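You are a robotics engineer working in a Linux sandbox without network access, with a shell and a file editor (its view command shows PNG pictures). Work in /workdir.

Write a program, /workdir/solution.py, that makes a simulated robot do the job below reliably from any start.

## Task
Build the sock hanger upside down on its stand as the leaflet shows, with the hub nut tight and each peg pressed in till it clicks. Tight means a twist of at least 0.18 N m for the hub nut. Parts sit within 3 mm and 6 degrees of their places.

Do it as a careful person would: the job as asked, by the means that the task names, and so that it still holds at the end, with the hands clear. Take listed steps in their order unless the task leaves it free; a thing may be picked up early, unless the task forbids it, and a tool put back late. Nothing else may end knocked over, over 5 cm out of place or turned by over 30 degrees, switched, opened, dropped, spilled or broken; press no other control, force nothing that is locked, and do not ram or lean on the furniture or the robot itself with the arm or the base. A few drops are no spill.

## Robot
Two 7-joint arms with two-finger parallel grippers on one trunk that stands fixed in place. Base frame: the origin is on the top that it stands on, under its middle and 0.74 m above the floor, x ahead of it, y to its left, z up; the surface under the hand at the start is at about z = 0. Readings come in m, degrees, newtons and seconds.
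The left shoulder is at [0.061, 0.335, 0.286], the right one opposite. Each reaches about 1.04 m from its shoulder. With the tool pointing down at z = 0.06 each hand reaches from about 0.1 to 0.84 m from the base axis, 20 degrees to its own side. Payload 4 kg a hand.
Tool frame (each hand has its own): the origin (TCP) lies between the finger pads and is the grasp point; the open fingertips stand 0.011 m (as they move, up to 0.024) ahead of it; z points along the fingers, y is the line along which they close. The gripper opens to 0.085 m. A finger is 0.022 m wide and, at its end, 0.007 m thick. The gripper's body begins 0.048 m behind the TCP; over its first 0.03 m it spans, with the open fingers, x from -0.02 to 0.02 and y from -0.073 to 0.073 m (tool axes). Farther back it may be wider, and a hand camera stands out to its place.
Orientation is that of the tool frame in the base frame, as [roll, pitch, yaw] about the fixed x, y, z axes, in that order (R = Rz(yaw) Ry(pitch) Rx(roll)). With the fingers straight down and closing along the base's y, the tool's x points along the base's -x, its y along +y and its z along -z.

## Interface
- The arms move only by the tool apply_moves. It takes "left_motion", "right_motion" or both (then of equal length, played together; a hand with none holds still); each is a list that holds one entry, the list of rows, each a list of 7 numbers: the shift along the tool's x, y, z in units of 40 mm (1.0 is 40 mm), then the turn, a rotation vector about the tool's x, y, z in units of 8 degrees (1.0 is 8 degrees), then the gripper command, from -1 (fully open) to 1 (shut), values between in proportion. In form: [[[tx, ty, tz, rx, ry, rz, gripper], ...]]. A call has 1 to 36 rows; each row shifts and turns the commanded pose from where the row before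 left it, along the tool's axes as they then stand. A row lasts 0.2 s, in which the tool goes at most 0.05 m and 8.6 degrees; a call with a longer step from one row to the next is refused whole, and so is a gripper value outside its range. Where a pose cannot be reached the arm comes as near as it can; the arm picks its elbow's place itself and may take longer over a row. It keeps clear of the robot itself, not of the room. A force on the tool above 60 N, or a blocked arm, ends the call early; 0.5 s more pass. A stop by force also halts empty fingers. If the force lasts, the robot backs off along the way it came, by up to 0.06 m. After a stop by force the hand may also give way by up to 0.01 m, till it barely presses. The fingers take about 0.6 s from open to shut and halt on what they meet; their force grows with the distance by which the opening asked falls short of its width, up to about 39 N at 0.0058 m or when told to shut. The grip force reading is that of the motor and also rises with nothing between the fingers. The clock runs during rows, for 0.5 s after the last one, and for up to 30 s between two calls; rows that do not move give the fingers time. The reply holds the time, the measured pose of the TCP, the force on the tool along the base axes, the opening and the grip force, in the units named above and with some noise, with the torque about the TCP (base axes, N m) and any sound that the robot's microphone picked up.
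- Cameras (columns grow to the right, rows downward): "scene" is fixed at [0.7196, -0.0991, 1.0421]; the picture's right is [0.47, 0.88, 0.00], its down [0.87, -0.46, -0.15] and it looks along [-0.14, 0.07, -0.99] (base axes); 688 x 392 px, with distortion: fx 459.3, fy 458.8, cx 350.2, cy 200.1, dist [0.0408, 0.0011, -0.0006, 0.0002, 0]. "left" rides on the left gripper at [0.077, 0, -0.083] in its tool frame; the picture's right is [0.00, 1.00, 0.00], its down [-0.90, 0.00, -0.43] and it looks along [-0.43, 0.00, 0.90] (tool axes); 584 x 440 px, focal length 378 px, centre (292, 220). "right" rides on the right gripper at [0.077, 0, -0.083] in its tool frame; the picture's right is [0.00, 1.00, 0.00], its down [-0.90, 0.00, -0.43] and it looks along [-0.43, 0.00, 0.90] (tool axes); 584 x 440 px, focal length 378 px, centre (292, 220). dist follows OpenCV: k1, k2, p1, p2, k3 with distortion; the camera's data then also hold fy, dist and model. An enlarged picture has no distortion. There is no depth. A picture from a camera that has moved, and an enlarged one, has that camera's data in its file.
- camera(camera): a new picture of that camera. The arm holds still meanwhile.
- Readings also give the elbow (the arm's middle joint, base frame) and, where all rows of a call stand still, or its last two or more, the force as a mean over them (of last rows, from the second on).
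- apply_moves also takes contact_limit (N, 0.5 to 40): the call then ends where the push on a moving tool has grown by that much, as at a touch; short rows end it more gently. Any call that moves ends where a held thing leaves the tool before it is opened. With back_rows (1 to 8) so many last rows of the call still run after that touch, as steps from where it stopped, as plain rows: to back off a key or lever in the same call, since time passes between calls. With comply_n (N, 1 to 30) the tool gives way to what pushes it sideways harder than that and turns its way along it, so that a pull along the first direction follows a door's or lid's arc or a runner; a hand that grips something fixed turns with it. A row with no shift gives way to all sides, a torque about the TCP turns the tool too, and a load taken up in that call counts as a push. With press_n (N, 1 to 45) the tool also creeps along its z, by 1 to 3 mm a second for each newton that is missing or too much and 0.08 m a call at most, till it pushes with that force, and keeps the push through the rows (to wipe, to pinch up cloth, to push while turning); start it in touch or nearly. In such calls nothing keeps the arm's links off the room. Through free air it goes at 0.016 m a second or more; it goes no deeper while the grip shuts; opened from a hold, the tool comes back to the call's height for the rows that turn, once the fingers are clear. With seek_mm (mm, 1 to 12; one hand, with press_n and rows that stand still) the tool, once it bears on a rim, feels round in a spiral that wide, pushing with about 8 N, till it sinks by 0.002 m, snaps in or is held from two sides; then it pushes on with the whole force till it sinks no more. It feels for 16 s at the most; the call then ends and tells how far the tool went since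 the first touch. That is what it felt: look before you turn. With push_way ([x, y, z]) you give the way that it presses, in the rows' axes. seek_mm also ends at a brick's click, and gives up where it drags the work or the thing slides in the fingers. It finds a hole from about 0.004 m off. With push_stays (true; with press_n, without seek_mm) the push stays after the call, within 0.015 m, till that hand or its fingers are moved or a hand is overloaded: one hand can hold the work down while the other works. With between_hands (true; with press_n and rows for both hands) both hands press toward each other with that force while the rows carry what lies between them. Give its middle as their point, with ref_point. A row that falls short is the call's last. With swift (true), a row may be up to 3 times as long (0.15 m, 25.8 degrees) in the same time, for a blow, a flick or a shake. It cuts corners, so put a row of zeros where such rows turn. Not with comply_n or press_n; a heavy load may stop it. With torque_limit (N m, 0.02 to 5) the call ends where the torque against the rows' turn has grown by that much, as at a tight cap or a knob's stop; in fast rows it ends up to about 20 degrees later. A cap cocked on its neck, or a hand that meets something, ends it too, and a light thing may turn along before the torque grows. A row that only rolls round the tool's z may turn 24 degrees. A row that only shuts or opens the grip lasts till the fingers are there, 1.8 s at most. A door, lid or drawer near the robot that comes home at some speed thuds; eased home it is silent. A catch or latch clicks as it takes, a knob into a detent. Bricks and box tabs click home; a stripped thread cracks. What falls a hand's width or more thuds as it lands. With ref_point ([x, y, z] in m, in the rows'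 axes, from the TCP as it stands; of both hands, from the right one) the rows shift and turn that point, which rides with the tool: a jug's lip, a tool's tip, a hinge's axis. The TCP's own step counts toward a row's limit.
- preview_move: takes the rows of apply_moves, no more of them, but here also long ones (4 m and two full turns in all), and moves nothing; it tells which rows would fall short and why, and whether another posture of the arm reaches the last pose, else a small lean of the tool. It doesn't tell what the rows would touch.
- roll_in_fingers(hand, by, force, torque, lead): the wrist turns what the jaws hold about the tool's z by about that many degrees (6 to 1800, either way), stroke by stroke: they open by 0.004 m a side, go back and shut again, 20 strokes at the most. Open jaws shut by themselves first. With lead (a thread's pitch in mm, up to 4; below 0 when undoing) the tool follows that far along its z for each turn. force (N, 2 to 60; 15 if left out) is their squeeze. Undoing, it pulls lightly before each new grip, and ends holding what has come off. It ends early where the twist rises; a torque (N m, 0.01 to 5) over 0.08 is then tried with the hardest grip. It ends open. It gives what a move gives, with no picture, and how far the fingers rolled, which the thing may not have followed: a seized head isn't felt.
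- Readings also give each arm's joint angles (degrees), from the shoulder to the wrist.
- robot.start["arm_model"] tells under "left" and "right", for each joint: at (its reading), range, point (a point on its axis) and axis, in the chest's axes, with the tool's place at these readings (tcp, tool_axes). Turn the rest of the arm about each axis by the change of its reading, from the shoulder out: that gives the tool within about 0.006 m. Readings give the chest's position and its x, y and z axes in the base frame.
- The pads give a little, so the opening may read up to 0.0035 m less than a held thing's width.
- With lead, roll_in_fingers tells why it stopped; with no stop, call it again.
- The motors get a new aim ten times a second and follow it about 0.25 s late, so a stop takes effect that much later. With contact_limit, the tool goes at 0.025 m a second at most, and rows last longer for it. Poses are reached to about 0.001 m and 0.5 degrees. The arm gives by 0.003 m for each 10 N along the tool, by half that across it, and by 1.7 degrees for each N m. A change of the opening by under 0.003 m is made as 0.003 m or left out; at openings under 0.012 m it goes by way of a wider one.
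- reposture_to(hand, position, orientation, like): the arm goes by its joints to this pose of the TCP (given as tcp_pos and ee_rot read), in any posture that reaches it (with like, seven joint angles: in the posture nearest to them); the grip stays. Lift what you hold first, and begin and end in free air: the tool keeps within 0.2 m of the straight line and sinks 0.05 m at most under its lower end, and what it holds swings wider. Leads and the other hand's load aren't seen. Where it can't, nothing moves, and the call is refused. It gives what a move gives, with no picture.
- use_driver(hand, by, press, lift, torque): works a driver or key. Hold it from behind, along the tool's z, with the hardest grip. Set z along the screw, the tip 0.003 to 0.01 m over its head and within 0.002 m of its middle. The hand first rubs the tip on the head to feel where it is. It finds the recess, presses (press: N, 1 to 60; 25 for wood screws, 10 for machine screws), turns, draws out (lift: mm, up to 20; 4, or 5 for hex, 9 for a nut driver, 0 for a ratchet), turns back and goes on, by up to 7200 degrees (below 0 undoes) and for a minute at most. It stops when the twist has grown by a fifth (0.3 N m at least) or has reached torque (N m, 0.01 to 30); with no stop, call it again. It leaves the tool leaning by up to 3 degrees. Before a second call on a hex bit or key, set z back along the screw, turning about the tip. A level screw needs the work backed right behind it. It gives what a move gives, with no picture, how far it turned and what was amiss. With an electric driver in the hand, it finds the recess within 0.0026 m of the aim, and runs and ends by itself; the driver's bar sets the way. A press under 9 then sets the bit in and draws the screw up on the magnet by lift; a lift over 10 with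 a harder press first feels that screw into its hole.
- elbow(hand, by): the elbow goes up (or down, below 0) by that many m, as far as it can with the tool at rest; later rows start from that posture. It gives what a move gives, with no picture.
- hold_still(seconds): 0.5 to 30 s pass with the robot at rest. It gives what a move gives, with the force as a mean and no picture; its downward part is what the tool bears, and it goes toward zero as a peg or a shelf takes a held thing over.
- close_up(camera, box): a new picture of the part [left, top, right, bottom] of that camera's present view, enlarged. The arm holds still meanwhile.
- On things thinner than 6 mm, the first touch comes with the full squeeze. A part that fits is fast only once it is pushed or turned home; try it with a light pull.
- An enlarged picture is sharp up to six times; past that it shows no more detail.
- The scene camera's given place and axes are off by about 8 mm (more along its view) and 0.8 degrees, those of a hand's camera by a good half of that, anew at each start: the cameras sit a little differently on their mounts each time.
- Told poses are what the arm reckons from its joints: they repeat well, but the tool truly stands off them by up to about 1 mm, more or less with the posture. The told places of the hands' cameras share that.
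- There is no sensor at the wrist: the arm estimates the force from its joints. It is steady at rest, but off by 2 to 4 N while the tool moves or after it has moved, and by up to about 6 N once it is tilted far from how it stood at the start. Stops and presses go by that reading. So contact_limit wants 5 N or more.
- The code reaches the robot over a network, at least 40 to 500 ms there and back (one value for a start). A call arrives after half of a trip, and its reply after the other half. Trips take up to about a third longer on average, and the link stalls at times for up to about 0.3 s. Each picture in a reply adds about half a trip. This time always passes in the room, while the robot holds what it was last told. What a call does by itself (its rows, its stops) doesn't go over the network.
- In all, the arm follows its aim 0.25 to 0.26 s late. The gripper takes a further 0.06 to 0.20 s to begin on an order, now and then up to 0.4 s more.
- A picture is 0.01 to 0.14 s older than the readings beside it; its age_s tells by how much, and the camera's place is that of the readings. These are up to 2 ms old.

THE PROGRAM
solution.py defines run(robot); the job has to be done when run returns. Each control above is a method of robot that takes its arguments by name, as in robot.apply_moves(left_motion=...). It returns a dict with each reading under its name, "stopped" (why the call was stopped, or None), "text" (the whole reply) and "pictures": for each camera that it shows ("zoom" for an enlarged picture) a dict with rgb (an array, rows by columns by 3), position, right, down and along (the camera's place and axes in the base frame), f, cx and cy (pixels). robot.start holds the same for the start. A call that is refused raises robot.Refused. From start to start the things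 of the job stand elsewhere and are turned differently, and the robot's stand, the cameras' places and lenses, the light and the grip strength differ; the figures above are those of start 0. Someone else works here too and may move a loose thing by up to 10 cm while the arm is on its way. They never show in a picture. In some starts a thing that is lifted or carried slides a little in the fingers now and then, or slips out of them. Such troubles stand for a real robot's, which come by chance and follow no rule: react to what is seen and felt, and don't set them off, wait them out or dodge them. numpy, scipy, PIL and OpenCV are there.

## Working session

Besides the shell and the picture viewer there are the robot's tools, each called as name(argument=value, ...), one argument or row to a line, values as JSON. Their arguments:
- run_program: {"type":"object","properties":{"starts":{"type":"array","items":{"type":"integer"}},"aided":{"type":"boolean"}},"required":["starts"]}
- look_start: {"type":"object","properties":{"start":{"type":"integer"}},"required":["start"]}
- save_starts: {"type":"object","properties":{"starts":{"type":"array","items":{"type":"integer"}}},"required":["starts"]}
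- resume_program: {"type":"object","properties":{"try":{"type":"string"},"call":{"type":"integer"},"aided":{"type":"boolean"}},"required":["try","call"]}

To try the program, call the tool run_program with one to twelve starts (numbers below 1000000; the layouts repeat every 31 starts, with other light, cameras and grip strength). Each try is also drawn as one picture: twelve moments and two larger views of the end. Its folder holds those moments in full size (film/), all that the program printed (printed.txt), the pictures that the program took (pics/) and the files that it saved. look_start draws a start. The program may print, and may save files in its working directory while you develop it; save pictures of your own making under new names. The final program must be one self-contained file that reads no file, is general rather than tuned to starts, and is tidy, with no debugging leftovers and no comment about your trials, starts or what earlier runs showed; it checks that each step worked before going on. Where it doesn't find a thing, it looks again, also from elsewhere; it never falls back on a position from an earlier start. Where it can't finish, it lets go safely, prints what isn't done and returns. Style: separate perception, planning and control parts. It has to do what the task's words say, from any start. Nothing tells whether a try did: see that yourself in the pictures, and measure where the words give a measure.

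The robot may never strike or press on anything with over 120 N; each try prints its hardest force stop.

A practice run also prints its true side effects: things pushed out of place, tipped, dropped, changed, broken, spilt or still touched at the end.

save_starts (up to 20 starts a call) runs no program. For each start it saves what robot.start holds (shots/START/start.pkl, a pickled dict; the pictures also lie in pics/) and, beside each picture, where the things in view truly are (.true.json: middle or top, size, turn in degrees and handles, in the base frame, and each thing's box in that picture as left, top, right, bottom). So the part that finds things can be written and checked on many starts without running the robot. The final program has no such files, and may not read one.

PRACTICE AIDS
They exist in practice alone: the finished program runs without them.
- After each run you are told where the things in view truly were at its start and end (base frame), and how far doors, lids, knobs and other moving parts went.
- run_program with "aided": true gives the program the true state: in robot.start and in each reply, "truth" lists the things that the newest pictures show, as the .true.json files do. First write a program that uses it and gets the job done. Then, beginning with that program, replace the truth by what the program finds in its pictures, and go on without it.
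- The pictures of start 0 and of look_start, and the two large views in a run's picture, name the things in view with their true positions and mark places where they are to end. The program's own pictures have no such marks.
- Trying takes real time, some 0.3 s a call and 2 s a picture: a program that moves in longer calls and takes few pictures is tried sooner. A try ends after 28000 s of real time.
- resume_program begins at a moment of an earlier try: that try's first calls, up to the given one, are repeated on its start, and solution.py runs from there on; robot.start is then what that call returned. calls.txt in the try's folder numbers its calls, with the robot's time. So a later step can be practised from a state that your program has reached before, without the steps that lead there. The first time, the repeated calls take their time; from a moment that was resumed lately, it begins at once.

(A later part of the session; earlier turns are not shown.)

```bash
cd /workdir/dev; (timeout 900 python fake.py 3 > /tmp/fake3.txt 2>&1 &) ; (timeout 900 python fake.py 5t > /tmp/fake5t.txt 2>&1 &) ; cd ..; sed -n 1,480p src/f_job.py
```

```text
# =============================================================================
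# The job
# =============================================================================

PARKING = (0.45, 0.42, 0.33)
UNSEEN = Solid([box(-2000, 2000, -2000, 2000, -50, 275)])
NUT_TORQUE = 0.4
PEG_FORCES = (36, 44)
ARM_PROBES_MM = ((0, 0), (0, 1), (0, -1), (1.2, 0), (-1.2, 0))
PEG_PROBES_MM = ((0.5, 0), (1.2, -1.5), (1.2, 1.5), (2.3, 0), (-1.6, 0), (-0.8, -1.6), (-0.8, 1.6), (-3.2, 0))
HOVER = {ARM: 30 * MM, NUT: 85 * MM, YELLOW_PEG: 32 * MM, RED_PEG: 32 * MM}
# Where to look for a part: places on the board, and the yaws that the tool may have there.
BAYS = [(*50 * MM * heading(yaw)[:2], [yaw]) for yaw in range(0, 360, 90)]
OPEN_GROUND = [(x, y, range(0, 360, 45)) for x in (0, -0.24, -0.4, 0.24, 0.4) for y in (-0.13, 0.13)]
SURE = 0.5
"""The least share of its edges that a part must show to count as found."""


class Job:
    def __init__(self, robot):
        self.link = Link(robot)
        self.hands = [Hand(self.link, side) for side in ("left", "right")]
        self.bench, self.boards, self.scene_camera = None, {}, None
        self.failed_grasps, self.setbacks = [], deque(maxlen=7)
        self.next_hands = self.hands
        self.doubts, self.silent_pushes = Doubts(), [0] * ARM.count
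        self.nut_tight, self.unclicked, self.pegs_upright = False, set(), False

    def build(self):
        self.persist(self.find_the_bench)
        for hand in self.hands:
            self.persist(self.calibrate, hand, attempts=3)
        self.persist(self.clear_the_stand, attempts=14)
        for _ in range(5):
            try:
                return self.assemble()
            except UpsideDown as finding:
                print(f"Undoing the nut: {finding}.")
                self.doubts.on_pins[finding.index] = 0.9
                self.undo_the_nut()
                self.turn_arms_over()
        raise Unfinished("the pegs do not click into one of the arms")

    def assemble(self):
        """The steps of the leaflet. The arms that may have tumbled over get their pegs first."""
        self.persist(self.turn_hub_to_its_stop)
        for _ in range(5):
            self.fit_all(ARM, range(ARM.count))
            self.turn_arms_over()
            if self.persist(self.check_the_arms):
                break
        if self.bench.lacking(ARM):
            raise Unfinished("the arms do not stay on their pins")
        self.fit_all(NUT, [0])
        self.persist(self.tighten_nut)
        self.persist(self.straighten)
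        self.persist(self.clear_the_stand, attempts=14)
        for _ in range(3):
            for kind in PEG_HOLES:
                self.fit_all(kind, sorted(range(kind.count), key=lambda index: -self.doubts.on_pins[index]))
            self.pegs_upright = self.persist(self.check_the_pegs, attempts=3)
            if self.pegs_upright:
                break

    def turn_arms_over(self):
        for index in range(ARM.count):
            if self.doubts.on_pins[index] > 0.5:
                self.persist(self.turn_arm_over, index)

    def undo_the_nut(self):
        for _ in range(3):
            self.persist(self.take_nut_off)
            self.persist(self.clear_the_stand, attempts=14)
            if (NUT, 0) not in self.bench.fitted:
                return
        raise Unfinished("the nut does not come off")

    def persist(self, step, *arguments, attempts=8):
        """Runs a step, and after a mishap runs it again with empty hands."""
        last = None
        for _ in range(attempts):
            try:
                self.empty_hands()
                if isinstance(last, Lost):
                    self.take_stock()
                return step(*arguments)
            except Mishap as mishap:
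                last = mishap
                print(f"Trying again: {mishap}.")
        raise Unfinished(str(last))

    def left_to_do(self):
        counts = {kind: self.bench.lacking(kind) if self.bench else kind.count for kind in KINDS}
        return ([f"fit {count} x {kind.name}" for kind, count in counts.items() if count]
                + ["tighten the hub nut"] * (not self.nut_tight)
                + [f"press {kind.name} {index + 1} in till it clicks" for kind, index in self.unclicked]
                + ["see that all pegs stand upright"] * (not self.pegs_upright))

    # ----- The two hands -----

    def partner(self, hand):
        return self.hands[hand is self.hands[0]]

    def obstacles(self):
        return self.bench.obstacles() if self.bench else UNSEEN

    def parking_pose(self, hand):
        place = np.multiply(PARKING, (1, np.sign(hand.reach.shoulder[1]), 1))
        return hand.easiest(tool_down(place, yaw) for yaw in range(0, 360, 10))

    def park(self, hand):
        goal = self.parking_pose(hand)
        if distance(hand.aim, goal) > 0.01:
            other = self.partner(hand)
            hand.travel(goal, Solid.union([self.obstacles(), other.body().at(other.tool)]))

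    def hand_for(self, spot):
        """The hand that works most easily over a spot, with the other one out of its way."""
        hand = min(self.hands, key=lambda hand: np.linalg.norm(hand.reach.shoulder - spot)
                   + 0.3 * np.linalg.norm(hand.aim[:3, 3] - spot))
        self.park(self.partner(hand))
        return hand

    def empty_hands(self):
        for hand in self.hands:
            if hand.load and hand.gap < 3 * MM:
                self.bench.suspect(hand.load.kind, hand.held().pose)
                self.leave_load(hand)
        for hand in self.hands:
            if hand.load:
                self.park(self.partner(hand))
                self.put_aside(hand)

    def leave_load(self, hand):
        if hand.load.kind is ARM:
            self.doubts.let_go(hand.held())
        hand.release()

    def set_down(self, hand):
        """Lowers a load that is over the board onto whatever is below it and lets go of it there."""
        if hand.load and beyond_board(hand.aim[:3, 3], self.bench.board) < 0:
            hand.feel(shift(z=-hand.aim[2, 3]) @ hand.aim)
            hand.release()
            hand.slide(hand.aim @ shift(z=-STANDOFF))

    def let_go(self):
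        """Lays down whatever is held and takes both hands away."""
        self.next_hands = self.hands
        steps = [(self.empty_hands,)] * 2 + list(itertools.product((self.set_down, self.park), self.hands))
        for step, *arguments in steps:
            try:
                step(*arguments)
            except Mishap as mishap:
                print(f"While letting go: {mishap}.")

    # ----- Finding things -----

    def scene_view(self):
        for hand in self.hands:
            self.park(hand)
        return View(self.link.call("camera", camera="scene")["pictures"]["scene"])

    def find_the_bench(self):
        view = scene = self.scene_view()
        board, score = find_board(view)
        for hand in self.hands:
            if score < SURE:
                hand.travel(tool_down((0.5, 0.4 * hand.reach.shoulder[1], 0.45), 180), UNSEEN)
                view = hand.view()
                board, score = find_board(view)
        if score < SURE:
            raise Mishap("the work board was not found")
        leaflet, _ = find_leaflet(view, board)
        level = flat_pose([*board[:2, 3], 0], yaw_of(board[:3, 0]))
        self.bench = Bench(level, level @ inverse(board) @ leaflet, level @ HUB_ON_BOARD)
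        view.pose = level @ inverse(board) @ view.pose
        self.scene_camera = scene.pose
        self.note(view)
        for arm in self.candidates(ARM):
            self.doubts.first_seen(arm, level)

    def note(self, view):
        bench = self.bench
        hidden_by = [EASEL.at(bench.leaflet), HUB.solid.at(bench.hub)]
        bench.note(view, find_parts(view, bench.board, hidden_by, bench.fitted.values()))

    def views_of_the_stand(self, hand, rise, aside):
        """Three views from above, a quarter turn apart, and one aslant."""
        bench = self.bench
        over = bench.hub[:3, 3] + rise * UP
        middle = min(range(0, 360, 10), key=lambda yaw: abs(hand.reach.roll(tool_down(over, yaw)))) + aside
        tools = sorted((tool_down(over, middle + side) for side in (-90, 0, 90)),
                       key=lambda tool: abs(hand.reach.roll(tool) - 90 * np.sign(hand.roll)))
        way = unit(-UP + 0.5 * unit((over - hand.reach.shoulder) * [1, 1, 0]))
        views = []
        for tool in tools + [frame(bench.hub[:3, 3] - (rise + 0.01) * way, way, tools[-1][:3, 0])]:
            hand.travel(tool, bench.obstacles(), FULL_OPENING)
            views.append(hand.view())
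        return views

    def calibrate(self, hand):
        """Learns where the stand is and how the hand's camera sits on its mount."""
        bench = self.bench
        self.park(self.partner(hand))
        for rise, aside in ((0.125, 0), (0.17, 35), (0.1, -35)):
            correction, board, hub, score = calibrate(self.views_of_the_stand(hand, rise, aside), bench.board)
            if score > SURE:
                break
        else:
            raise Mishap(f"the {hand.side} camera did not find the stand")
        if self.boards:
            hand.offset = (bench.board - board)[:3, 3]
            hand.aim, board, hub = (pose(hand.offset) @ place for place in (hand.aim, board, hub))
        change = board @ inverse(bench.board)
        bench.move_board(change)
        bench.leaflet, bench.hub, self.scene_camera = change @ bench.leaflet, hub, change @ self.scene_camera
        hand.correction, self.boards[hand] = correction, board

    def take_stock(self):
        """Finds the board and the hanger again, in case they have been pushed. Returns the view of them."""
        bench = self.bench
        hand, view = self.view_of_hanger(0.2)
        rough = search_pose(view, BOARD, self.boards[hand], 30 * MM, 2 * MM, (0, -2, 2), bench.fitted_solids())
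        board, score = fit_pose([view], BOARD, rough, (2, 2, 0.5, 0, 0, 1), NEAR, bench.fitted_solids())
        if score > SURE:
            change = board @ inverse(self.boards[hand])
            bench.move_board(change)
            self.boards = {who: change @ place for who, place in self.boards.items()}
        quarters = wrap(yaw_of(bench.hub[:3, 0]) - yaw_of((bench.board @ HUB_ON_BOARD)[:3, 0])) - bench.hanger_yaw()
        shape, but = (CROSS, [ARM]) if (NUT, 0) in bench.fitted else (HUB, [])
        hub = search_pose(view, shape, bench.board @ HUB_ON_BOARD @ turn("z", quarters), 4 * MM, 1 * MM,
                          range(-6, 7), bench.fitted_solids(but))
        bench.move_hanger(hub @ inverse(bench.hub))
        return view

    def look_at(self, hand, spot, yaws=range(0, 360, 45), rise=0.12):
        bench = self.bench
        tool = plan_look(spot, yaws, hand.reach, hand.roll, bench, rise)
        if tool is None:
            raise Mishap(f"the {hand.side} hand finds no place to look from")
        hand.travel(tool, bench.obstacles(), FULL_OPENING)
        view = hand.view()
        board, score = fit_pose([view], BOARD, self.boards[hand], (1, 1, 0.5, 0, 0, 0.2), FINE, bench.fitted_solids())
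        bench.board = board if score > SURE else self.boards[hand]
        self.note(view)
        return view

    def look_over(self, x, y, yaws, rise):
        """Looks at a place on the board, if the hand nearest to it can."""
        bench = self.bench
        spot, yaws = apply(bench.board, (x, y, BOARD_TOP)), np.add(yaws, yaw_of(bench.board[:3, 0]))
        hand = self.hand_for(spot)
        if plan_look(spot, yaws, hand.reach, hand.roll, bench, rise) is not None:
            self.look_at(hand, spot, yaws, rise)

    def search(self, kind):
        """Looks for a missing part with the scene camera, then close by with the hands' cameras."""
        for rise in (0.16, 0.22, 0.12):
            from_above, view = self.take_stock(), self.scene_view()
            view.pose = self.scene_camera
            self.note(view)
            self.settle([from_above], self.seen_on_top(from_above, kind))
            for lookout in BAYS + OPEN_GROUND:
                if self.candidates(kind):
                    return
                self.look_over(*lookout, rise)
            self.setbacks.clear()
        if not self.candidates(kind):
            raise Unfinished(f"no loose {kind.name} was found")

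    def setbacks_at(self, part, hand=None):
        return sum(kind is part.kind and spacing_on_plan(place, part.pose) < 25 * MM and hand in (None, who)
                   for kind, place, who in self.setbacks)

    def candidates(self, kind):
        """The loose parts of a kind, without those that have been gone for too often in vain."""
        return [part for part in self.bench.loose if part.kind is kind and self.bench.lacking(kind)
                and self.setbacks_at(part) < (6 if part.score > 0.7 else 2)]

    def choose(self, parts, wanted_hands):
        """The easiest of the parts to go for, and the hand to do it. One on top of the hanger comes first."""
        def cost(hand, part):
            spot = part.pose[:3, 3]
            way = unit(-UP + 0.4 * unit((spot - hand.reach.shoulder) * [1, 1, 0]))
            upright, leaning = (hand.reach.strain(frame(spot, z, (1, 0, 0))) for z in (-UP, way))
            return (3 * upright + 30 * (min(upright, leaning) > 0.95) + 4 * (hand not in wanted_hands) - 10 * part.score
                    + 2 * self.setbacks_at(part, hand) + 2 * np.linalg.norm(hand.reach.shoulder - spot)
                    - 25 * part.lies_high())

        hand, part = min(itertools.product(self.hands, parts), key=lambda pair: cost(*pair))
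        self.park(self.partner(hand))
        return hand, part

    def home_in(self, hand, part):
        """Looks at a part from close by, following it if it has moved. Returns the view and the place looked at."""
        bench, kind = self.bench, part.kind
        for _ in range(3):
            level = part.level_frame()
            along_first = yaw_of(level[:3, 0]) + np.array([0, 180, 90, 270, 45, 225, 135, 315])
            view = self.look_at(hand, level[:3, 3], range(0, 360, 45) if kind is NUT else along_first)
            near = sorted((other for other in bench.loose if other.kind is kind and other is not part),
                          key=lambda other: spacing_on_plan(other.pose, level))
            if not near or not 45 * MM < spacing_on_plan(near[0].pose, level) < 0.14 or part in bench.loose:
                break
            part = near[0]
        return view, level

    def inspect(self, hand, part):
        """Locates a part exactly, and with it what lies round it. It may also lie on top of the hanger."""
        bench, kind = self.bench, part.kind
        self.setbacks.append((kind, part.pose, hand))
        view, level = self.home_in(hand, part)
        views = [view, hand.zoom(apply(level, box(-50, 50, -50, 50, 0, 0)), kind.footprint[0] / 5)]
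        close = [other for other in bench.loose
                 if spacing_on_plan(other.pose, level) < (other.kind.footprint[0] + kind.footprint[0]) / 2 + 20 * MM]
        bench.loose = [other for other in bench.loose if other not in close]
        rough = [other for other in close if not other.lies_high()]
        if spacing_on_plan(level, bench.hub) < 0.18:
            rough += self.seen_on_top(view, kind)
        found = [other for other in self.settle(views, rough) if other.kind is kind]
        if not found and kind is NUT:
            # White on a pale table is easily overlooked, but its outline cannot be mistaken.
            found = self.settle(views, [Part(NUT, level @ NUT.lies[0])])
        found = [other for other in found if other in bench.loose]
        if not found:
            raise Mishap(f"no loose {kind.name} lies where one was expected")
        return min(found, key=lambda other: spacing_on_plan(other.pose, level))

    def settle(self, views, rough_parts):
        """Locates rough parts exactly and enters those that prove real, as loose or as fitted. Returns them."""
        bench, found = self.bench, []
        supports, screens = bench.supports(), bench.close_screens()
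        located = [locate(views, rough, supports, screens) for rough in rough_parts]
        for part in sorted(located, key=lambda part: -part.score):
            if (part.score > SURE + 0.1 * part.lies_high() and is_at_rest(part, supports)
                    and not any(are_rivals(part, other, views[0].eye) for other in found)):
                found.append(part)
        bench.loose += [part for part in found if not bench.take_as_fitted(part)]
        return found

    def seen_on_top(self, view, kind):
        """Rough places of the parts of a kind, if they lie on top of the hanger."""
        bench = self.bench
        return [part for part in find_parts(view, bench.board, [], bench.fitted.values(), ON_HANGER)
                if part.kind is kind and spacing_on_plan(part.pose, bench.hub) < 0.14]

    # ----- Handling -----

    def pick(self, hand, part, for_fitting):
        """Grasps a located part and lifts it. One that is hemmed in is drawn clear instead."""
        bench = self.bench
        obstacles = bench.obstacles(but=part)
        grasp = plan_grasp(part, obstacles, hand.reach, hand.roll, 19, self.failed_grasps, for_fitting)
        if grasp is None or (grasp.difficulty > 10 and self.setbacks_at(part) < 3):
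            drag = plan_drag(part, bench, hand.reach, hand.roll)
            if drag:
                self.drag(hand, *drag)
                raise Mishap(f"the {part.kind.name} had to be drawn clear first")
        if grasp is None:
            raise Mishap(f"the {hand.side} hand finds no grasp on the {part.kind.name}")
        tool = self.approach(hand, part, grasp.tool, grasp.opening)
        self.failed_grasps.append(tool)
        short = hand.feel(tool)
        if short > 3.5 * MM or not hand.shut_on(grasp.load.width):
            hand.set_opening(grasp.opening)
            hand.slide(tool @ shift(z=-STANDOFF))
            raise Mishap(f"the fingers missed the {part.kind.name}")
        self.failed_grasps.pop()
        bench.loose.remove(part)
        if part.kind is ARM:
            self.doubts.picked_up(part)
        hand.load = Load(part.kind, shift(z=short) @ grasp.load.in_hand, grasp.load.width)
        hand.slide(hand.aim @ shift(z=-STANDOFF))

    def approach(self, hand, part, tool, opening):
        """Stops short of a tool pose on a part and looks once more, if it shows. Returns that pose, corrected."""
        shape, screens = part.kind.shape, self.bench.close_screens()
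        hand.travel(tool @ shift(z=-STANDOFF), self.obstacles(), opening)
        view = hand.zoom(part.solid().corners)
        if edge_count(view, shape, part.pose, screens) > 0.3 * edge_count(view, shape, part.pose) + 40:
            spread = (2, 2, 0.3, 0, 0, 2 * (part.kind is not NUT))
            seen, score = fit_pose([view], shape, part.pose, spread, FINE, screens, SAME)
            if score < 0.42 or distance(seen, part.pose) > 4 * MM:
                self.failed_grasps.append(tool)
                raise Mishap(f"the {part.kind.name} has moved")
            tool, part.pose = seen @ inverse(part.pose) @ tool, seen
        hand.slide(tool @ shift(z=-0.6 * STANDOFF), exact=True)
        return tool

    def drag(self, hand, tool, pull):
        hand.travel(tool @ shift(z=-STANDOFF), self.obstacles(), 0.0)
        hand.slide(shift(z=5 * MM) @ tool, exact=True)
        if 1.5 * MM < hand.feel(shift(z=-9 * MM) @ tool, 12 * MM) < 13 * MM:
            hand.wipe(pull, 9)
        hand.slide(hand.aim @ shift(z=-STANDOFF))

    def put_aside(self, hand):
        """Lays the load on a free spot, from where it can be grasped anew."""
        bench = self.bench
        next_reaches = [other.reach for other in self.next_hands]
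        tool = plan_put_aside(hand.load, hand.aim, bench, hand.reach, hand.roll, next_reaches)
        if tool is None:
            raise Mishap(f"there is no room to lay down the {hand.load.kind.name}")
        hand.travel(shift(z=STANDOFF) @ tool, bench.obstacles())
        hand.feel(shift(z=-12 * MM) @ tool, 16 * MM)
        bench.loose.append(hand.held())
        self.leave_load(hand)
        hand.slide(hand.aim @ shift(z=-STANDOFF))

    def check_load(self, hand, view):
        """Follows the load in the jaws. Where their opening says that a peg has rolled, the picture decides."""
        held = hand.load
        load, score = fit_load(view, hand.tool, held)
        if held.kind in PEG_HOLES and (hand.gap > FLANK_GAP) != (held.width > FLANK_GAP):
            width = PEG_WEDGE if hand.gap > FLANK_GAP else held.kind.width
            rolled, its_score = fit_load(view, hand.tool, Load(held.kind, held.in_hand @ turn("z", 90), width))
            if its_score > score - 0.04:
                load, score = rolled, its_score
        if score < 0.45:
            raise Mishap(f"the {load.kind.name} does not sit in the {hand.side} hand as it should")
        hand.load = load

    def hold_out(self, giver, taker):
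        """Brings the load between the hands and looks at it. Returns the tool pose that takes it."""
        for _ in range(2):
            plan = plan_handover(giver.load, giver.reach, taker.reach, giver.roll, taker.roll, giver.aim, self.bench)
            if plan is None:
                break
            tool, planned = plan
            giver.travel(tool, self.obstacles())
            self.check_load(giver, giver.zoom(giver.held().solid().corners))
            options = [option for option in taking_poses(giver.load) if angle(option, planned) < 35]
            if options:
                return giver.tool @ options[0]
        raise Mishap(f"the {giver.load.kind.name} needs another grip")

    def hand_over(self, giver, taker):
        kind, grip = giver.load.kind, self.hold_out(giver, taker)
        obstacles = Solid.union([self.obstacles(), giver.body().at(giver.tool)])
        taker.travel(grip @ shift(z=-40 * MM), obstacles, kind.width + RECEIVE)
        in_hand, short = inverse(grip) @ giver.held().pose, taker.feel(grip)
        if short > 4 * MM or not taker.shut_on(kind.width):
            taker.set_opening(kind.width + RECEIVE)
            taker.slide(grip @ shift(z=-60 * MM))
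            raise Mishap(f"the {taker.side} hand missed the {kind.name}")
        taker.load = Load(kind, shift(z=short) @ in_hand, kind.width)
        giver.release()
        giver.slide(giver.aim @ shift(z=-60 * MM))
        self.park(giver)

    def take_flat(self, hand, arm):
        """Passes an arm that stands on edge to the other hand, which can lay it flat.

        One that has tipped over the board's edge has its upper face turned away from the board.
        """
        if arm.pose[:3, 2] @ (arm.pose - self.bench.board)[:3, 3] < 0:
            arm.pose = arm.pose @ turn("x", 180)
        self.pick(hand, arm, for_fitting=True)
        self.hand_over(hand, self.partner(hand))

    def fetch(self, kind, index):
        """Returns a hand that holds a part of that kind, ready for its seat."""
        seat = self.bench.seat(kind, index)
        strains = {hand: hand.reach.strain(shift(z=HOVER[kind]) @ seat @ kind.grips[0]) for hand in self.hands}
        fitters = [hand for hand in self.hands if strains[hand] <= max(0.8, min(strains.values()))]
        self.next_hands = [self.partner(hand) for hand in fitters] if kind in PEG_HOLES else fitters
        if not self.candidates(kind):
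            self.search(kind)
        hand, part = self.choose(self.candidates(kind), self.next_hands)
        part = self.inspect(hand, part)
        if part.is_on_edge():
            self.take_flat(hand, part)
            raise Mishap("the arm stood on edge")
        self.pick(hand, part, for_fitting=hand in self.next_hands)
        if is_ready(hand.load) and hand in fitters:
            return hand
        if self.partner(hand) not in fitters:
            raise Mishap(f"the {kind.name} needs another grip")
```

```bash
cd /workdir; sed -n 481,955p src/f_job.py
```

```text
        self.hand_over(hand, self.partner(hand))
        return self.partner(hand)

    def is_hemmed_in(self, part, most_cost):
        """Whether a part lies in the finished hanger's place, or would be hard to grasp beside it."""
        obstacles = Solid.union([self.bench.fixed(), HANGER.at(self.bench.board @ HUB_ON_BOARD)])
        return part.lies_high() or not any(plan_grasp(part, obstacles, hand.reach, 0.0, most_cost)
                                           for hand in self.hands)

    def may_be_hemmed_in(self, part):
        ways = (Part(part.kind, part.level_frame() @ turn("z", end) @ part.kind.lies[0]) for end in (0, 180))
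        return spacing_on_plan(part.pose, self.bench.hub) < 0.19 and any(self.is_hemmed_in(way, 3.5) for way in ways)

    def clear_the_stand(self):
        """Moves aside the pegs and the nut that lie on or close to the stand, or hidden between its walls."""
        passed, unseen_bays = [], list(BAYS)
        self.next_hands = self.hands
        while True:
            fresh = [part for kind in (NUT, *PEG_HOLES) for part in self.candidates(kind)
                     if all(spacing_on_plan(part.pose, place) > 12 * MM for place in passed)]
            doubtful = [part for part in fresh if self.may_be_hemmed_in(part)]
            passed += [part.pose for part in fresh if part not in doubtful]
            if doubtful:
                hand, part = self.choose(doubtful, self.hands)
                part = self.inspect(hand, part)
                if self.is_hemmed_in(part, 5.0):
                    self.pick(hand, part, for_fitting=False)
                    self.put_aside(hand)
                    part = self.bench.loose[-1]
                passed.append(part.pose)
            elif unseen_bays:
                self.look_over(*unseen_bays.pop(), 0.16)
            else:
                return

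    # ----- Fitting -----

    def refit_hub(self, view, hidden_by=()):
        """Follows the hub. Seen close to its stop, it is taken to stand there."""
        bench = self.bench
        screens = bench.fitted_solids() + list(hidden_by)
        hub, score = max((fit_pose([view], HUB, bench.hub @ turn("z", by), (2, 2, 0.3, 0, 0, 2), NEAR, screens)
                          for by in (0, -4, 4)), key=lambda fit: fit[1] - angle(fit[0], bench.hub) / 60)
        if score < 0.25:
            raise Lost("the hub was not made out")
        bench.hub = hub
        if abs(bench.hub_slack()) < 3:
            at_stop = hub @ turn("z", -bench.hub_slack())
            bench.hub, _ = fit_pose([view], HUB, at_stop, (1, 1, 0.3, 0, 0, 0), FINE, screens)

    def over_hub(self, hand, height):
        """The easiest upright tool pose on the hub's axis, with the jaws between the arms."""
        tools = [self.bench.hub @ tool_down((0, 0, height), yaw) for yaw in range(45, 360, 90)]
        return min(tools, key=lambda tool: hand.reach.effort(tool, 0.5 * hand.roll))

    def turn_hub_to_its_stop(self):
        """Takes up the hub's play in its stand, so that tightening the nut will not twist it under the arms."""
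        bench = self.bench
        hand = self.hand_for(bench.hub[:3, 3])
        height = 13.5 * MM + fingertip(8 * MM)
        hand.travel(shift(z=STANDOFF) @ self.over_hub(hand, height), bench.obstacles(), 30 * MM)
        self.refit_hub(hand.zoom(HUB.solid.at(bench.hub).corners))
        tool = self.over_hub(hand, height)
        hand.slide(shift(z=12 * MM) @ tool, exact=True)
        turned = hand.feel(tool) < 3 * MM and hand.shut_on(8 * MM)
        if turned:
            hand.turn_against(bench.hub_slack() + 3, 0.25)
            bench.move_hanger(bench.hub @ turn("z", -bench.hub_slack()) @ inverse(bench.hub))
        hand.set_opening(30 * MM)
        hand.slide(shift(z=STANDOFF) @ hand.aim)
        self.refit_hub(hand.zoom(HUB.solid.at(bench.hub).corners))
        if not turned or abs(bench.hub_slack()) > 4:
            raise Mishap("the hub did not turn to its stop")

    def fit_all(self, kind, indices):
        for index in indices:
            if (kind, index) not in self.bench.fitted:
                self.persist(self.fit, kind, index, attempts=20)
                print(f"Fitted {kind.name} {kind.count - self.bench.lacking(kind)} of {kind.count}.")

    def fit(self, kind, index):
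        if (kind, index) in self.bench.fitted:
            return
        if kind in PEG_HOLES and abs(self.bench.hanger_yaw()) > 2:
            self.straighten()
        self.seat_load(self.fetch(kind, index), index)
        self.setbacks.clear()

    def seat_load(self, hand, index):
        kind = hand.load.kind
        seat_it = {ARM: self.lay_arm, NUT: self.start_nut}.get(kind, self.press_peg)
        if not any(seat_it(hand, index, self.line_up(hand, index)) for _ in range(3)):
            self.bench.suspect(kind, self.bench.seat(kind, index))
            raise Lost(f"the {kind.name} does not go onto its seat")

    def seat_for(self, hand, index):
        """The seat of the held part; of a round part's seats, the one easiest for the arm."""
        kind, in_hand = hand.load.kind, hand.load.in_hand
        turns = {ARM: [0], NUT: range(0, 360, 15)}.get(kind, (0, 180))
        seats = [self.bench.seat(kind, index) @ turn("z", by) for by in turns]
        seats = [seat for seat in seats if self.has_room(hand, seat @ inverse(in_hand))]
        if not seats:
            raise Mishap(f"the {kind.name} cannot be fitted in this grip")
        roll = 0.0 if kind is NUT else hand.roll
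        return min(seats, key=lambda seat: min(hand.reach.effort(seat @ inverse(in_hand), roll), 9)
                   + angle(seat, hand.held().pose) / 900)

    def has_room(self, hand, tool):
        """Whether the fingers keep off the hanger as they press in a peg and let go of it."""
        return hand.load.kind not in PEG_HOLES or all(
            self.bench.fixed().gap(gripper(hand.load.width + more).at(tool)) > 1 * MM for more in (0, RELEASE))

    def line_up(self, hand, index):
        """Hovers over the seat and sees it and the held part in one picture. Returns the tool pose that seats it."""
        bench, kind = self.bench, hand.load.kind
        seat = self.seat_for(hand, index)
        on_seat = inverse(bench.seat(kind, index)) @ seat
        hand.travel(shift(z=HOVER[kind]) @ seat @ inverse(hand.load.in_hand), bench.obstacles())
        if kind in PEG_HOLES:
            below = apply(seat, box(-35, 35, -35, 35, 30, 30))
        else:
            below = HUB.solid.at(bench.hub).corners.reshape(-1, 3)
        view = hand.zoom(np.vstack([below, hand.held().solid().corners.reshape(-1, 3)]), 5 * MM)
        self.check_load(hand, view)
        if kind in PEG_HOLES:
            self.refit_arms(view, [index], [hand.held().solid()])
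        else:
            self.refit_hub(view, [hand.held().solid()])
        tool = bench.seat(kind, index) @ on_seat @ inverse(hand.load.in_hand)
        is_askew = kind in PEG_HOLES and hand.gap > FLANK_GAP
        if is_askew or not is_ready(hand.load) or not self.has_room(hand, tool):
            raise Mishap(f"the {kind.name} has slid in the fingers")
        return tool

    def refit_arms(self, view, indices, hidden_by=()):
        """Follows some of the fastened arms, and with them the whole hanger."""
        bench, places = self.bench, {}
        screens = bench.fitted_solids(but=[ARM]) + list(hidden_by)
        for index, by in itertools.product(indices, (0, -2.5, 2.5, -5, 5)):
            if index not in places:
                guess = bench.hub @ turn("z", by) @ inverse(bench.hub) @ bench.fitted[ARM, index].pose
                seen, score = fit_pose([view], ARM.shape, guess, (2, 2, 0.2, 0, 0, 1), NEAR[1:], screens)
                if score > 0.55:
                    places[index] = seen
        if 2 * len(places) < len(indices):
            raise Lost("the arms were not made out")
        bench.move_arms(places)

    def sighting(self, view, kind, seat, spread, but=None):
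        """A part as it is seen near its seat."""
        return Part(kind, *fit_pose([view], kind.shape, seat, spread, NEAR[1:], self.bench.fitted_solids([but])))

    def arm_on_pin(self, view, index):
        """Looks whether an arm lies flat on that pin, and enters what it finds."""
        bench = self.bench
        bench.fitted.pop((ARM, index), None)
        seat, pin = bench.seat(ARM, index), shift(x=PIN_HOLE * MM)
        for by in (0, -4, 4, -8, 8):
            arm = self.sighting(view, ARM, seat @ pin @ turn("z", by) @ inverse(pin), (2, 2, 2, 1, 2, 2))
            if arm.score > 0.6 and bench.take_as_fitted(arm):
                return True
        bench.suspect(ARM, seat)
        return False

    def lay_arm(self, hand, index, tool):
        """Lowers the held arm, at and round its place, till it sinks onto the pin. Returns whether it did."""
        seat = self.bench.seat(ARM, index)
        for probe in ARM_PROBES_MM:
            over = pose(seat[:3, :2] @ probe * MM) @ tool
            hand.slide(shift(z=15 * MM) @ over, exact=True)
            if hand.feel(shift(z=-2 * MM) @ over, 4 * MM) < 5.5 * MM:
                break
        else:
            hand.slide(shift(z=HOVER[ARM]) @ tool)
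            return False
        self.doubts.on_pins[index] = self.doubts.in_hand
        hand.release()
        hand.slide(shift(z=45 * MM) @ over)
        hub_top = apply(self.bench.hub, box(-36, 36, -36, 36, 0, 0))
        view = hand.zoom(np.vstack([apply(seat, ARM_BODY), hub_top]), 5 * MM)
        if not self.arm_on_pin(view, index):
            raise Mishap("the arm does not lie true on its pin")
        return True

    def view_of_hanger(self, height=0.15):
        hand = self.hand_for(self.bench.hub[:3, 3])
        hand.travel(self.over_hub(hand, height), self.bench.obstacles(), FULL_OPENING)
        return hand, hand.view()

    def grip_arm(self, place):
        """Shuts a hand on the outer half of the arm that lies at about that place. Returns the hand."""
        hand = self.hand_for(place[:3, 3])
        tool = hand.easiest(place @ shift(x=38 * MM) @ ARM.grips[0] @ turn("z", flip) for flip in (0, 180))
        hand.travel(shift(z=STANDOFF) @ tool, self.bench.obstacles(), ARM.width + 2 * RELEASE)
        hand.slide(shift(z=14 * MM) @ tool, exact=True)
        if hand.feel(tool) > 3.5 * MM or not hand.shut_on(ARM.width):
            hand.release()
            hand.slide(shift(z=STANDOFF) @ tool)
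            raise Mishap("the fingers missed the arm")
        return hand

    def check_the_arms(self):
        """Returns whether all arms lie true. Those that lie askew on their pins are nudged into line."""
        bench = self.bench
        _, view = self.view_of_hanger()
        self.refit_hub(view)
        if not all([self.arm_on_pin(view, index) for index in range(ARM.count)]):
            return False
        if abs(bench.hub_slack()) > 1:
            self.turn_hub_to_its_stop()
            return False
        askew = [index for index in range(ARM.count)
                 if angle(bench.fitted[ARM, index].pose, bench.seat(ARM, index)) > 1.3]
        for index in askew:
            hand = self.grip_arm(bench.seat(ARM, index))
            bench.fitted[ARM, index].pose = bench.seat(ARM, index)
            hand.release()
            hand.slide(shift(z=STANDOFF) @ hand.aim)
        return not askew

    def turn_arm_over(self, index):
        """One hand lifts an arm off its pin; the other takes it from below and lays it back."""
        bench = self.bench
        _, view = self.view_of_hanger()
        self.refit_hub(view)
        if (ARM, index) in bench.fitted and self.arm_on_pin(view, index):
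            hand = self.grip_arm(bench.fitted[ARM, index].pose)
            arm = bench.fitted.pop((ARM, index))
            self.doubts.in_hand = 1 - self.doubts.on_pins[index]
            hand.load = Load(ARM, inverse(hand.tool) @ arm.pose @ turn("x", 180), ARM.width)
            hand.slide(shift(z=HOVER[ARM]) @ hand.aim)
            self.hand_over(hand, self.partner(hand))
            self.seat_load(self.partner(hand), index)

    def start_nut(self, hand, _index, tool):
        """Sets the nut on the stud and gives it its first turns."""
        tool = NUT_ON_STUD @ inverse(NUT_ON_HUB) @ tool
        hand.slide(shift(z=8 * MM) @ tool, exact=True)
        hand.feel(shift(z=-4 * MM) @ tool, 6 * MM)
        hand.load = None
        hand.screw(720, NUT_TORQUE)
        if self.nut_on_stud(hand) is None:
            raise Lost("the nut did not take the thread")
        return True

    def nut_on_stud(self, hand):
        """Lifts the open fingers and looks. Returns the nut if it sits on the stud."""
        bench = self.bench
        hand.set_opening(NUT.width + 2 * RELEASE)
        hand.slide(shift(z=30 * MM) @ hand.aim)
        bench.fitted.pop((NUT, 0), None)
        seat = bench.hub @ NUT_ON_HUB @ shift(z=3 * MM)
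        nut = self.sighting(hand.zoom(NUT.solid.at(seat).corners), NUT, seat, (1.5, 1.5, 4, 2, 2, 0))
        if nut.score > SURE and bench.take_as_fitted(nut):
            return nut
        bench.suspect(NUT, seat)
        return None

    def straddle_nut(self, hand):
        nut = self.bench.fitted[NUT, 0].pose
        tool = pose(nut[:3, 3] + NUT.grips[0][:3, 3], self.over_hub(hand, 0.04)[:3, :3])
        hand.travel(shift(z=STANDOFF) @ tool, self.bench.obstacles(), NUT.width + RELEASE)
        hand.slide(shift(z=18 * MM) @ tool, exact=True)
        if hand.feel(tool) > 4 * MM:
            hand.slide(shift(z=STANDOFF) @ tool)
            raise Mishap("the fingers missed the nut")

    def tighten_nut(self):
        bench = self.bench
        for _ in range(6):
            if (NUT, 0) not in bench.fitted:
                self.fit(NUT, 0)
            hand = self.hand_for(bench.hub[:3, 3])
            self.straddle_nut(hand)
            tight = ("twist" in hand.screw(720, NUT_TORQUE) and hand.shut_on(NUT.width)
                     and hand.turn_against(25, NUT_TORQUE))
            nut = self.nut_on_stud(hand)
            if tight and nut and nut.pose[2, 3] - bench.seat(NUT, 0)[2, 3] < 3 * MM:
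                self.nut_tight = True
                print("The hub nut is tight.")
                return
        self.take_nut_off()
        raise Lost("the nut does not come tight")

    def take_nut_off(self):
        bench = self.bench
        self.nut_tight = False
        self.take_stock()
        for _ in range(8):
            if (NUT, 0) not in bench.fitted:
                return
            hand = self.hand_for(bench.hub[:3, 3])
            self.straddle_nut(hand)
            hand.screw(-1080, 3 * NUT_TORQUE)
            bench.move_hanger(bench.hub @ turn("z", HUB_PLAY - bench.hanger_yaw()) @ inverse(bench.hub))
            if hand.gap > NUT.width + 3 * MM:
                self.nut_on_stud(hand)
            elif hand.shut_on(NUT.width):
                del bench.fitted[NUT, 0]
                hand.load = Load(NUT, inverse(NUT.grips[0]), NUT.width)
                hand.slide(shift(z=STANDOFF) @ hand.aim)
                self.put_aside(hand)
        raise Mishap("the nut does not come off")

    def straighten(self):
        """Turns the fastened hanger by its nut until the arms lie along the stand."""
        bench = self.bench
        for _ in range(4):
            hand, view = self.view_of_hanger(0.13)
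            self.refit_arms(view, range(ARM.count))
            by = bench.hanger_yaw()
            if abs(by) < 1:
                return
            self.straddle_nut(hand)
            if hand.shut_on(NUT.width):
                hand.turn_against(by, 0.15)
                bench.move_hanger(bench.hub @ turn("z", -by) @ inverse(bench.hub))
            hand.release()
            hand.slide(shift(z=STANDOFF) @ hand.aim)

    def peg_height(self, hand, kind, index):
        """How far a peg stands above its seat; infinite if none is seen there."""
        seat = self.bench.seat(kind, index)
        view = hand.zoom(apply(seat, np.vstack([PEG_BODY, box(-30, 30, -30, 30, 30, 30)])))
        with suppress(Lost):
            self.refit_arms(view, [index], [kind.solid.at(seat)])
        seat = self.bench.seat(kind, index)
        peg = max((self.sighting(view, kind, shift(z=rise * MM) @ seat, (0.4, 0.4, 3, 1, 1, 6)) for rise in (0, 5, 9)),
                  key=lambda peg: peg.score)
        return peg.pose[2, 3] - seat[2, 3] if peg.score > 0.4 else np.inf

    def find_hole(self, hand, tool):
        """Touches down with the stem till it sinks into the hole. Returns the peg's height over its seat, or None.

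        A picture tells depth only roughly. A stem that touches early is farther along the camera's
        line of sight than it seemed, so the search goes on from nearer to the camera.
        """
        def touch(probe):
            over = pose(toward_camera[:3, :2] @ probe * MM) @ tool
            hand.slide(shift(z=PEG_STEM + 7 * MM) @ over, exact=True)
            return hand.feel(shift(z=-PEG_STEM) @ over, 2 * PEG_STEM + 4 * MM) - PEG_STEM

        sight = (tool @ CAMERA_ON_TOOL)[:3, 3] - apply(tool @ hand.load.in_hand, PEG_HALF_LENGTH * UP)
        toward_camera, probe = turn("z", yaw_of(sight)), (0, 0)
        heights = {probe: touch(probe)}
        ahead = np.clip((heights[probe] - PEG_STEM) / MM * np.hypot(*sight[:2]) / sight[2], 0, 2)
        untried = [(x + ahead, y) for x, y in PEG_PROBES_MM]
        while heights[probe] > (sunk := max(PEG_STEM - 0.6 * MM, max(heights.values()) - 1.6 * MM)):
            probe = min(heights, key=heights.get)
            if heights[probe] > sunk:
                if not untried:
                    hand.slide(shift(z=HOVER[hand.load.kind]) @ tool)
                    return None
                probe = untried.pop(0)
            heights[probe] = touch(probe)
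        return heights[probe]

    def push_on_peg(self, hand, seat):
        """Presses on the end of a standing peg with the shut fingers. Returns whether it clicked."""
        tool = frame(seat[:3, 3] + (PEG_HALF_LENGTH + fingertip(0)) * UP, -UP, hand.aim[:3, 0])
        hand.travel(shift(z=STANDOFF) @ tool, self.bench.obstacles(), 0.0)
        clicked = hand.feel(shift(z=-3 * MM) @ tool, PEG_STEM + 6 * MM) > 1 * MM and hand.press(PEG_FORCES[-1], -UP)
        hand.slide(shift(z=STANDOFF) @ tool)
        return clicked

    def draw_peg_out(self, hand, index):
        """Lifts the held peg. Returns whether it came out; if the hanger came along, sets that down again."""
        arm, down, lift = self.bench.fitted[ARM, index], hand.aim, 10 * MM
        hand.slide(shift(z=lift) @ down)
        view = hand.zoom(arm.solid().corners)
        screens = self.bench.fitted_solids(but=[ARM]) + [hand.held().solid()]
        seen, _ = max((fit_pose([view], ARM.shape, shift(z=rise) @ arm.pose, (0.3, 1.5, 4, 1, 1, 1), FINE, screens)
                       for rise in (0, lift / 2, lift)), key=lambda fit: fit[1])
        if seen[2, 3] - arm.pose[2, 3] < 0.4 * lift:
            hand.slide(shift(z=HOVER[hand.load.kind]) @ down)
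            return True
        hand.feel(down)
        return False

    def press_peg(self, hand, index, tool):
        bench, kind = self.bench, hand.load.kind
        self.link.heard_click()
        touched_at = self.find_hole(hand, tool)
        if touched_at is None:
            return False
        clicked = any(hand.press(force, -UP) for force in PEG_FORCES)
        if not clicked:
            sunk = min(touched_at, self.peg_height(hand, kind, index)) < 3 * MM
            if self.draw_peg_out(hand, index):
                self.silent_pushes[index] += sunk and (YELLOW_PEG, index) not in bench.fitted
                if self.silent_pushes[index] == 2:
                    self.silent_pushes[index] = 0
                    raise UpsideDown(index)
                return False
        overlap = apply(inverse(hand.load.in_hand), fingertip(kind.width) * UP)[2] + PEG_HALF_LENGTH
        hand.release()
        hand.slide(shift(z=overlap + 16 * MM) @ tool)
        height = self.peg_height(hand, kind, index)
        peg = Part(kind, bench.seat(kind, index), 0.6)
        if not clicked and height == np.inf:
            bench.suspect(kind, peg.pose)
            raise Lost(f"the {kind.name} is not in its hole")
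        bench.fitted[kind, index] = peg
        if not clicked or 5 * MM < height < np.inf:
            clicked = self.push_on_peg(hand, peg.pose) or clicked
        self.unclicked.discard((kind, index))
        if not clicked:
            self.unclicked.add((kind, index))
        return True

    def leaning_pegs(self, hand, index):
        """Looks at an arm from close by. Returns those of its pegs that are not seen to stand upright."""
        bench = self.bench
        middle = bench.fitted[ARM, index].pose @ shift(x=20 * MM)
        tool = hand.easiest(middle @ tool_down((0, 0, 0.11), yaw) for yaw in (90, -90))
        hand.travel(tool, bench.obstacles(), FULL_OPENING)
        view = hand.zoom(apply(middle, box(-60, 60, -15, 15, 0, 65)))
        self.refit_arms(view, [index])
        pegs = [fit_standing_peg(view, kind, bench.seat(kind, index), bench.fitted_solids([bench.fitted[kind, index]]))
                for kind in PEG_HOLES]
        return [peg for peg in pegs if peg.score < SURE or angle_between(peg.pose[:3, 2], -UP) > 3.3
                or distance(peg.pose, bench.seat(peg.kind, index)) > 2.2 * MM]

    def set_upright(self, hand, peg, index):
        """Shuts the jaws across a peg's top, which brings it over its hole. Returns whether the peg is there.

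        One that was far out may have worked up in its hole, and is pressed home once more.
        """
        seat = self.bench.seat(peg.kind, index)
        top = apply(inverse(seat) @ peg.pose, (0, 0, -PEG_HALF_LENGTH))[:2]
        across = np.abs(top).argmax()
        sweep = np.clip(top[across], -16 * MM, 16 * MM)
        top[across] -= sweep
        spot = apply(seat, (*top, 8 * MM - PEG_HALF_LENGTH - fingertip(peg.kind.width)))
        tool = hand.easiest(frame(spot, -UP, way * seat[:3, 1 - across]) for way in (1, -1))
        hand.travel(shift(z=STANDOFF) @ tool, self.bench.obstacles(), peg.kind.width + RELEASE + 2 * abs(sweep))
        hand.slide(shift(z=14 * MM) @ tool, exact=True)
        is_there = True
        if hand.feel(tool) < 3 * MM:
            is_there = hand.shut_on(peg.kind.width) or hand.gap > 5 * MM
            was_far_out = distance(peg.pose, seat) > 3 * MM
            if is_there and was_far_out and np.linalg.norm(top) < 6 * MM and hand.press(PEG_FORCES[0], -UP):
                self.unclicked.discard((peg.kind, index))
            hand.release()
        hand.slide(shift(z=STANDOFF) @ tool)
        return is_there

    def check_the_pegs(self):
        """Rights the pegs that lean in their holes. Returns whether all are still in them."""
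        bench, leaning = self.bench, []
        for index in range(ARM.count):
            hand = self.hand_for(bench.fitted[ARM, index].pose[:3, 3])
            for _ in range(6):
                pegs = self.leaning_pegs(hand, index)
                if not pegs:
                    break
                if not self.set_upright(hand, pegs[0], index):
                    bench.suspect(pegs[0].kind, bench.fitted.pop((pegs[0].kind, index)).pose)
                    return False
            leaning += pegs
        self.straighten()
        if leaning:
            raise Mishap(f"a {leaning[0].kind.name} does not stand upright")
        return True


def run(robot):
    job = Job(robot)
    try:
        job.build()
    except Unfinished as reason:
        print(f"Stopped because {reason}.")
    job.let_go()
    left = job.left_to_do()
    print(f"Not done: {', '.join(left)}." if left else "The sock hanger is built.")
```

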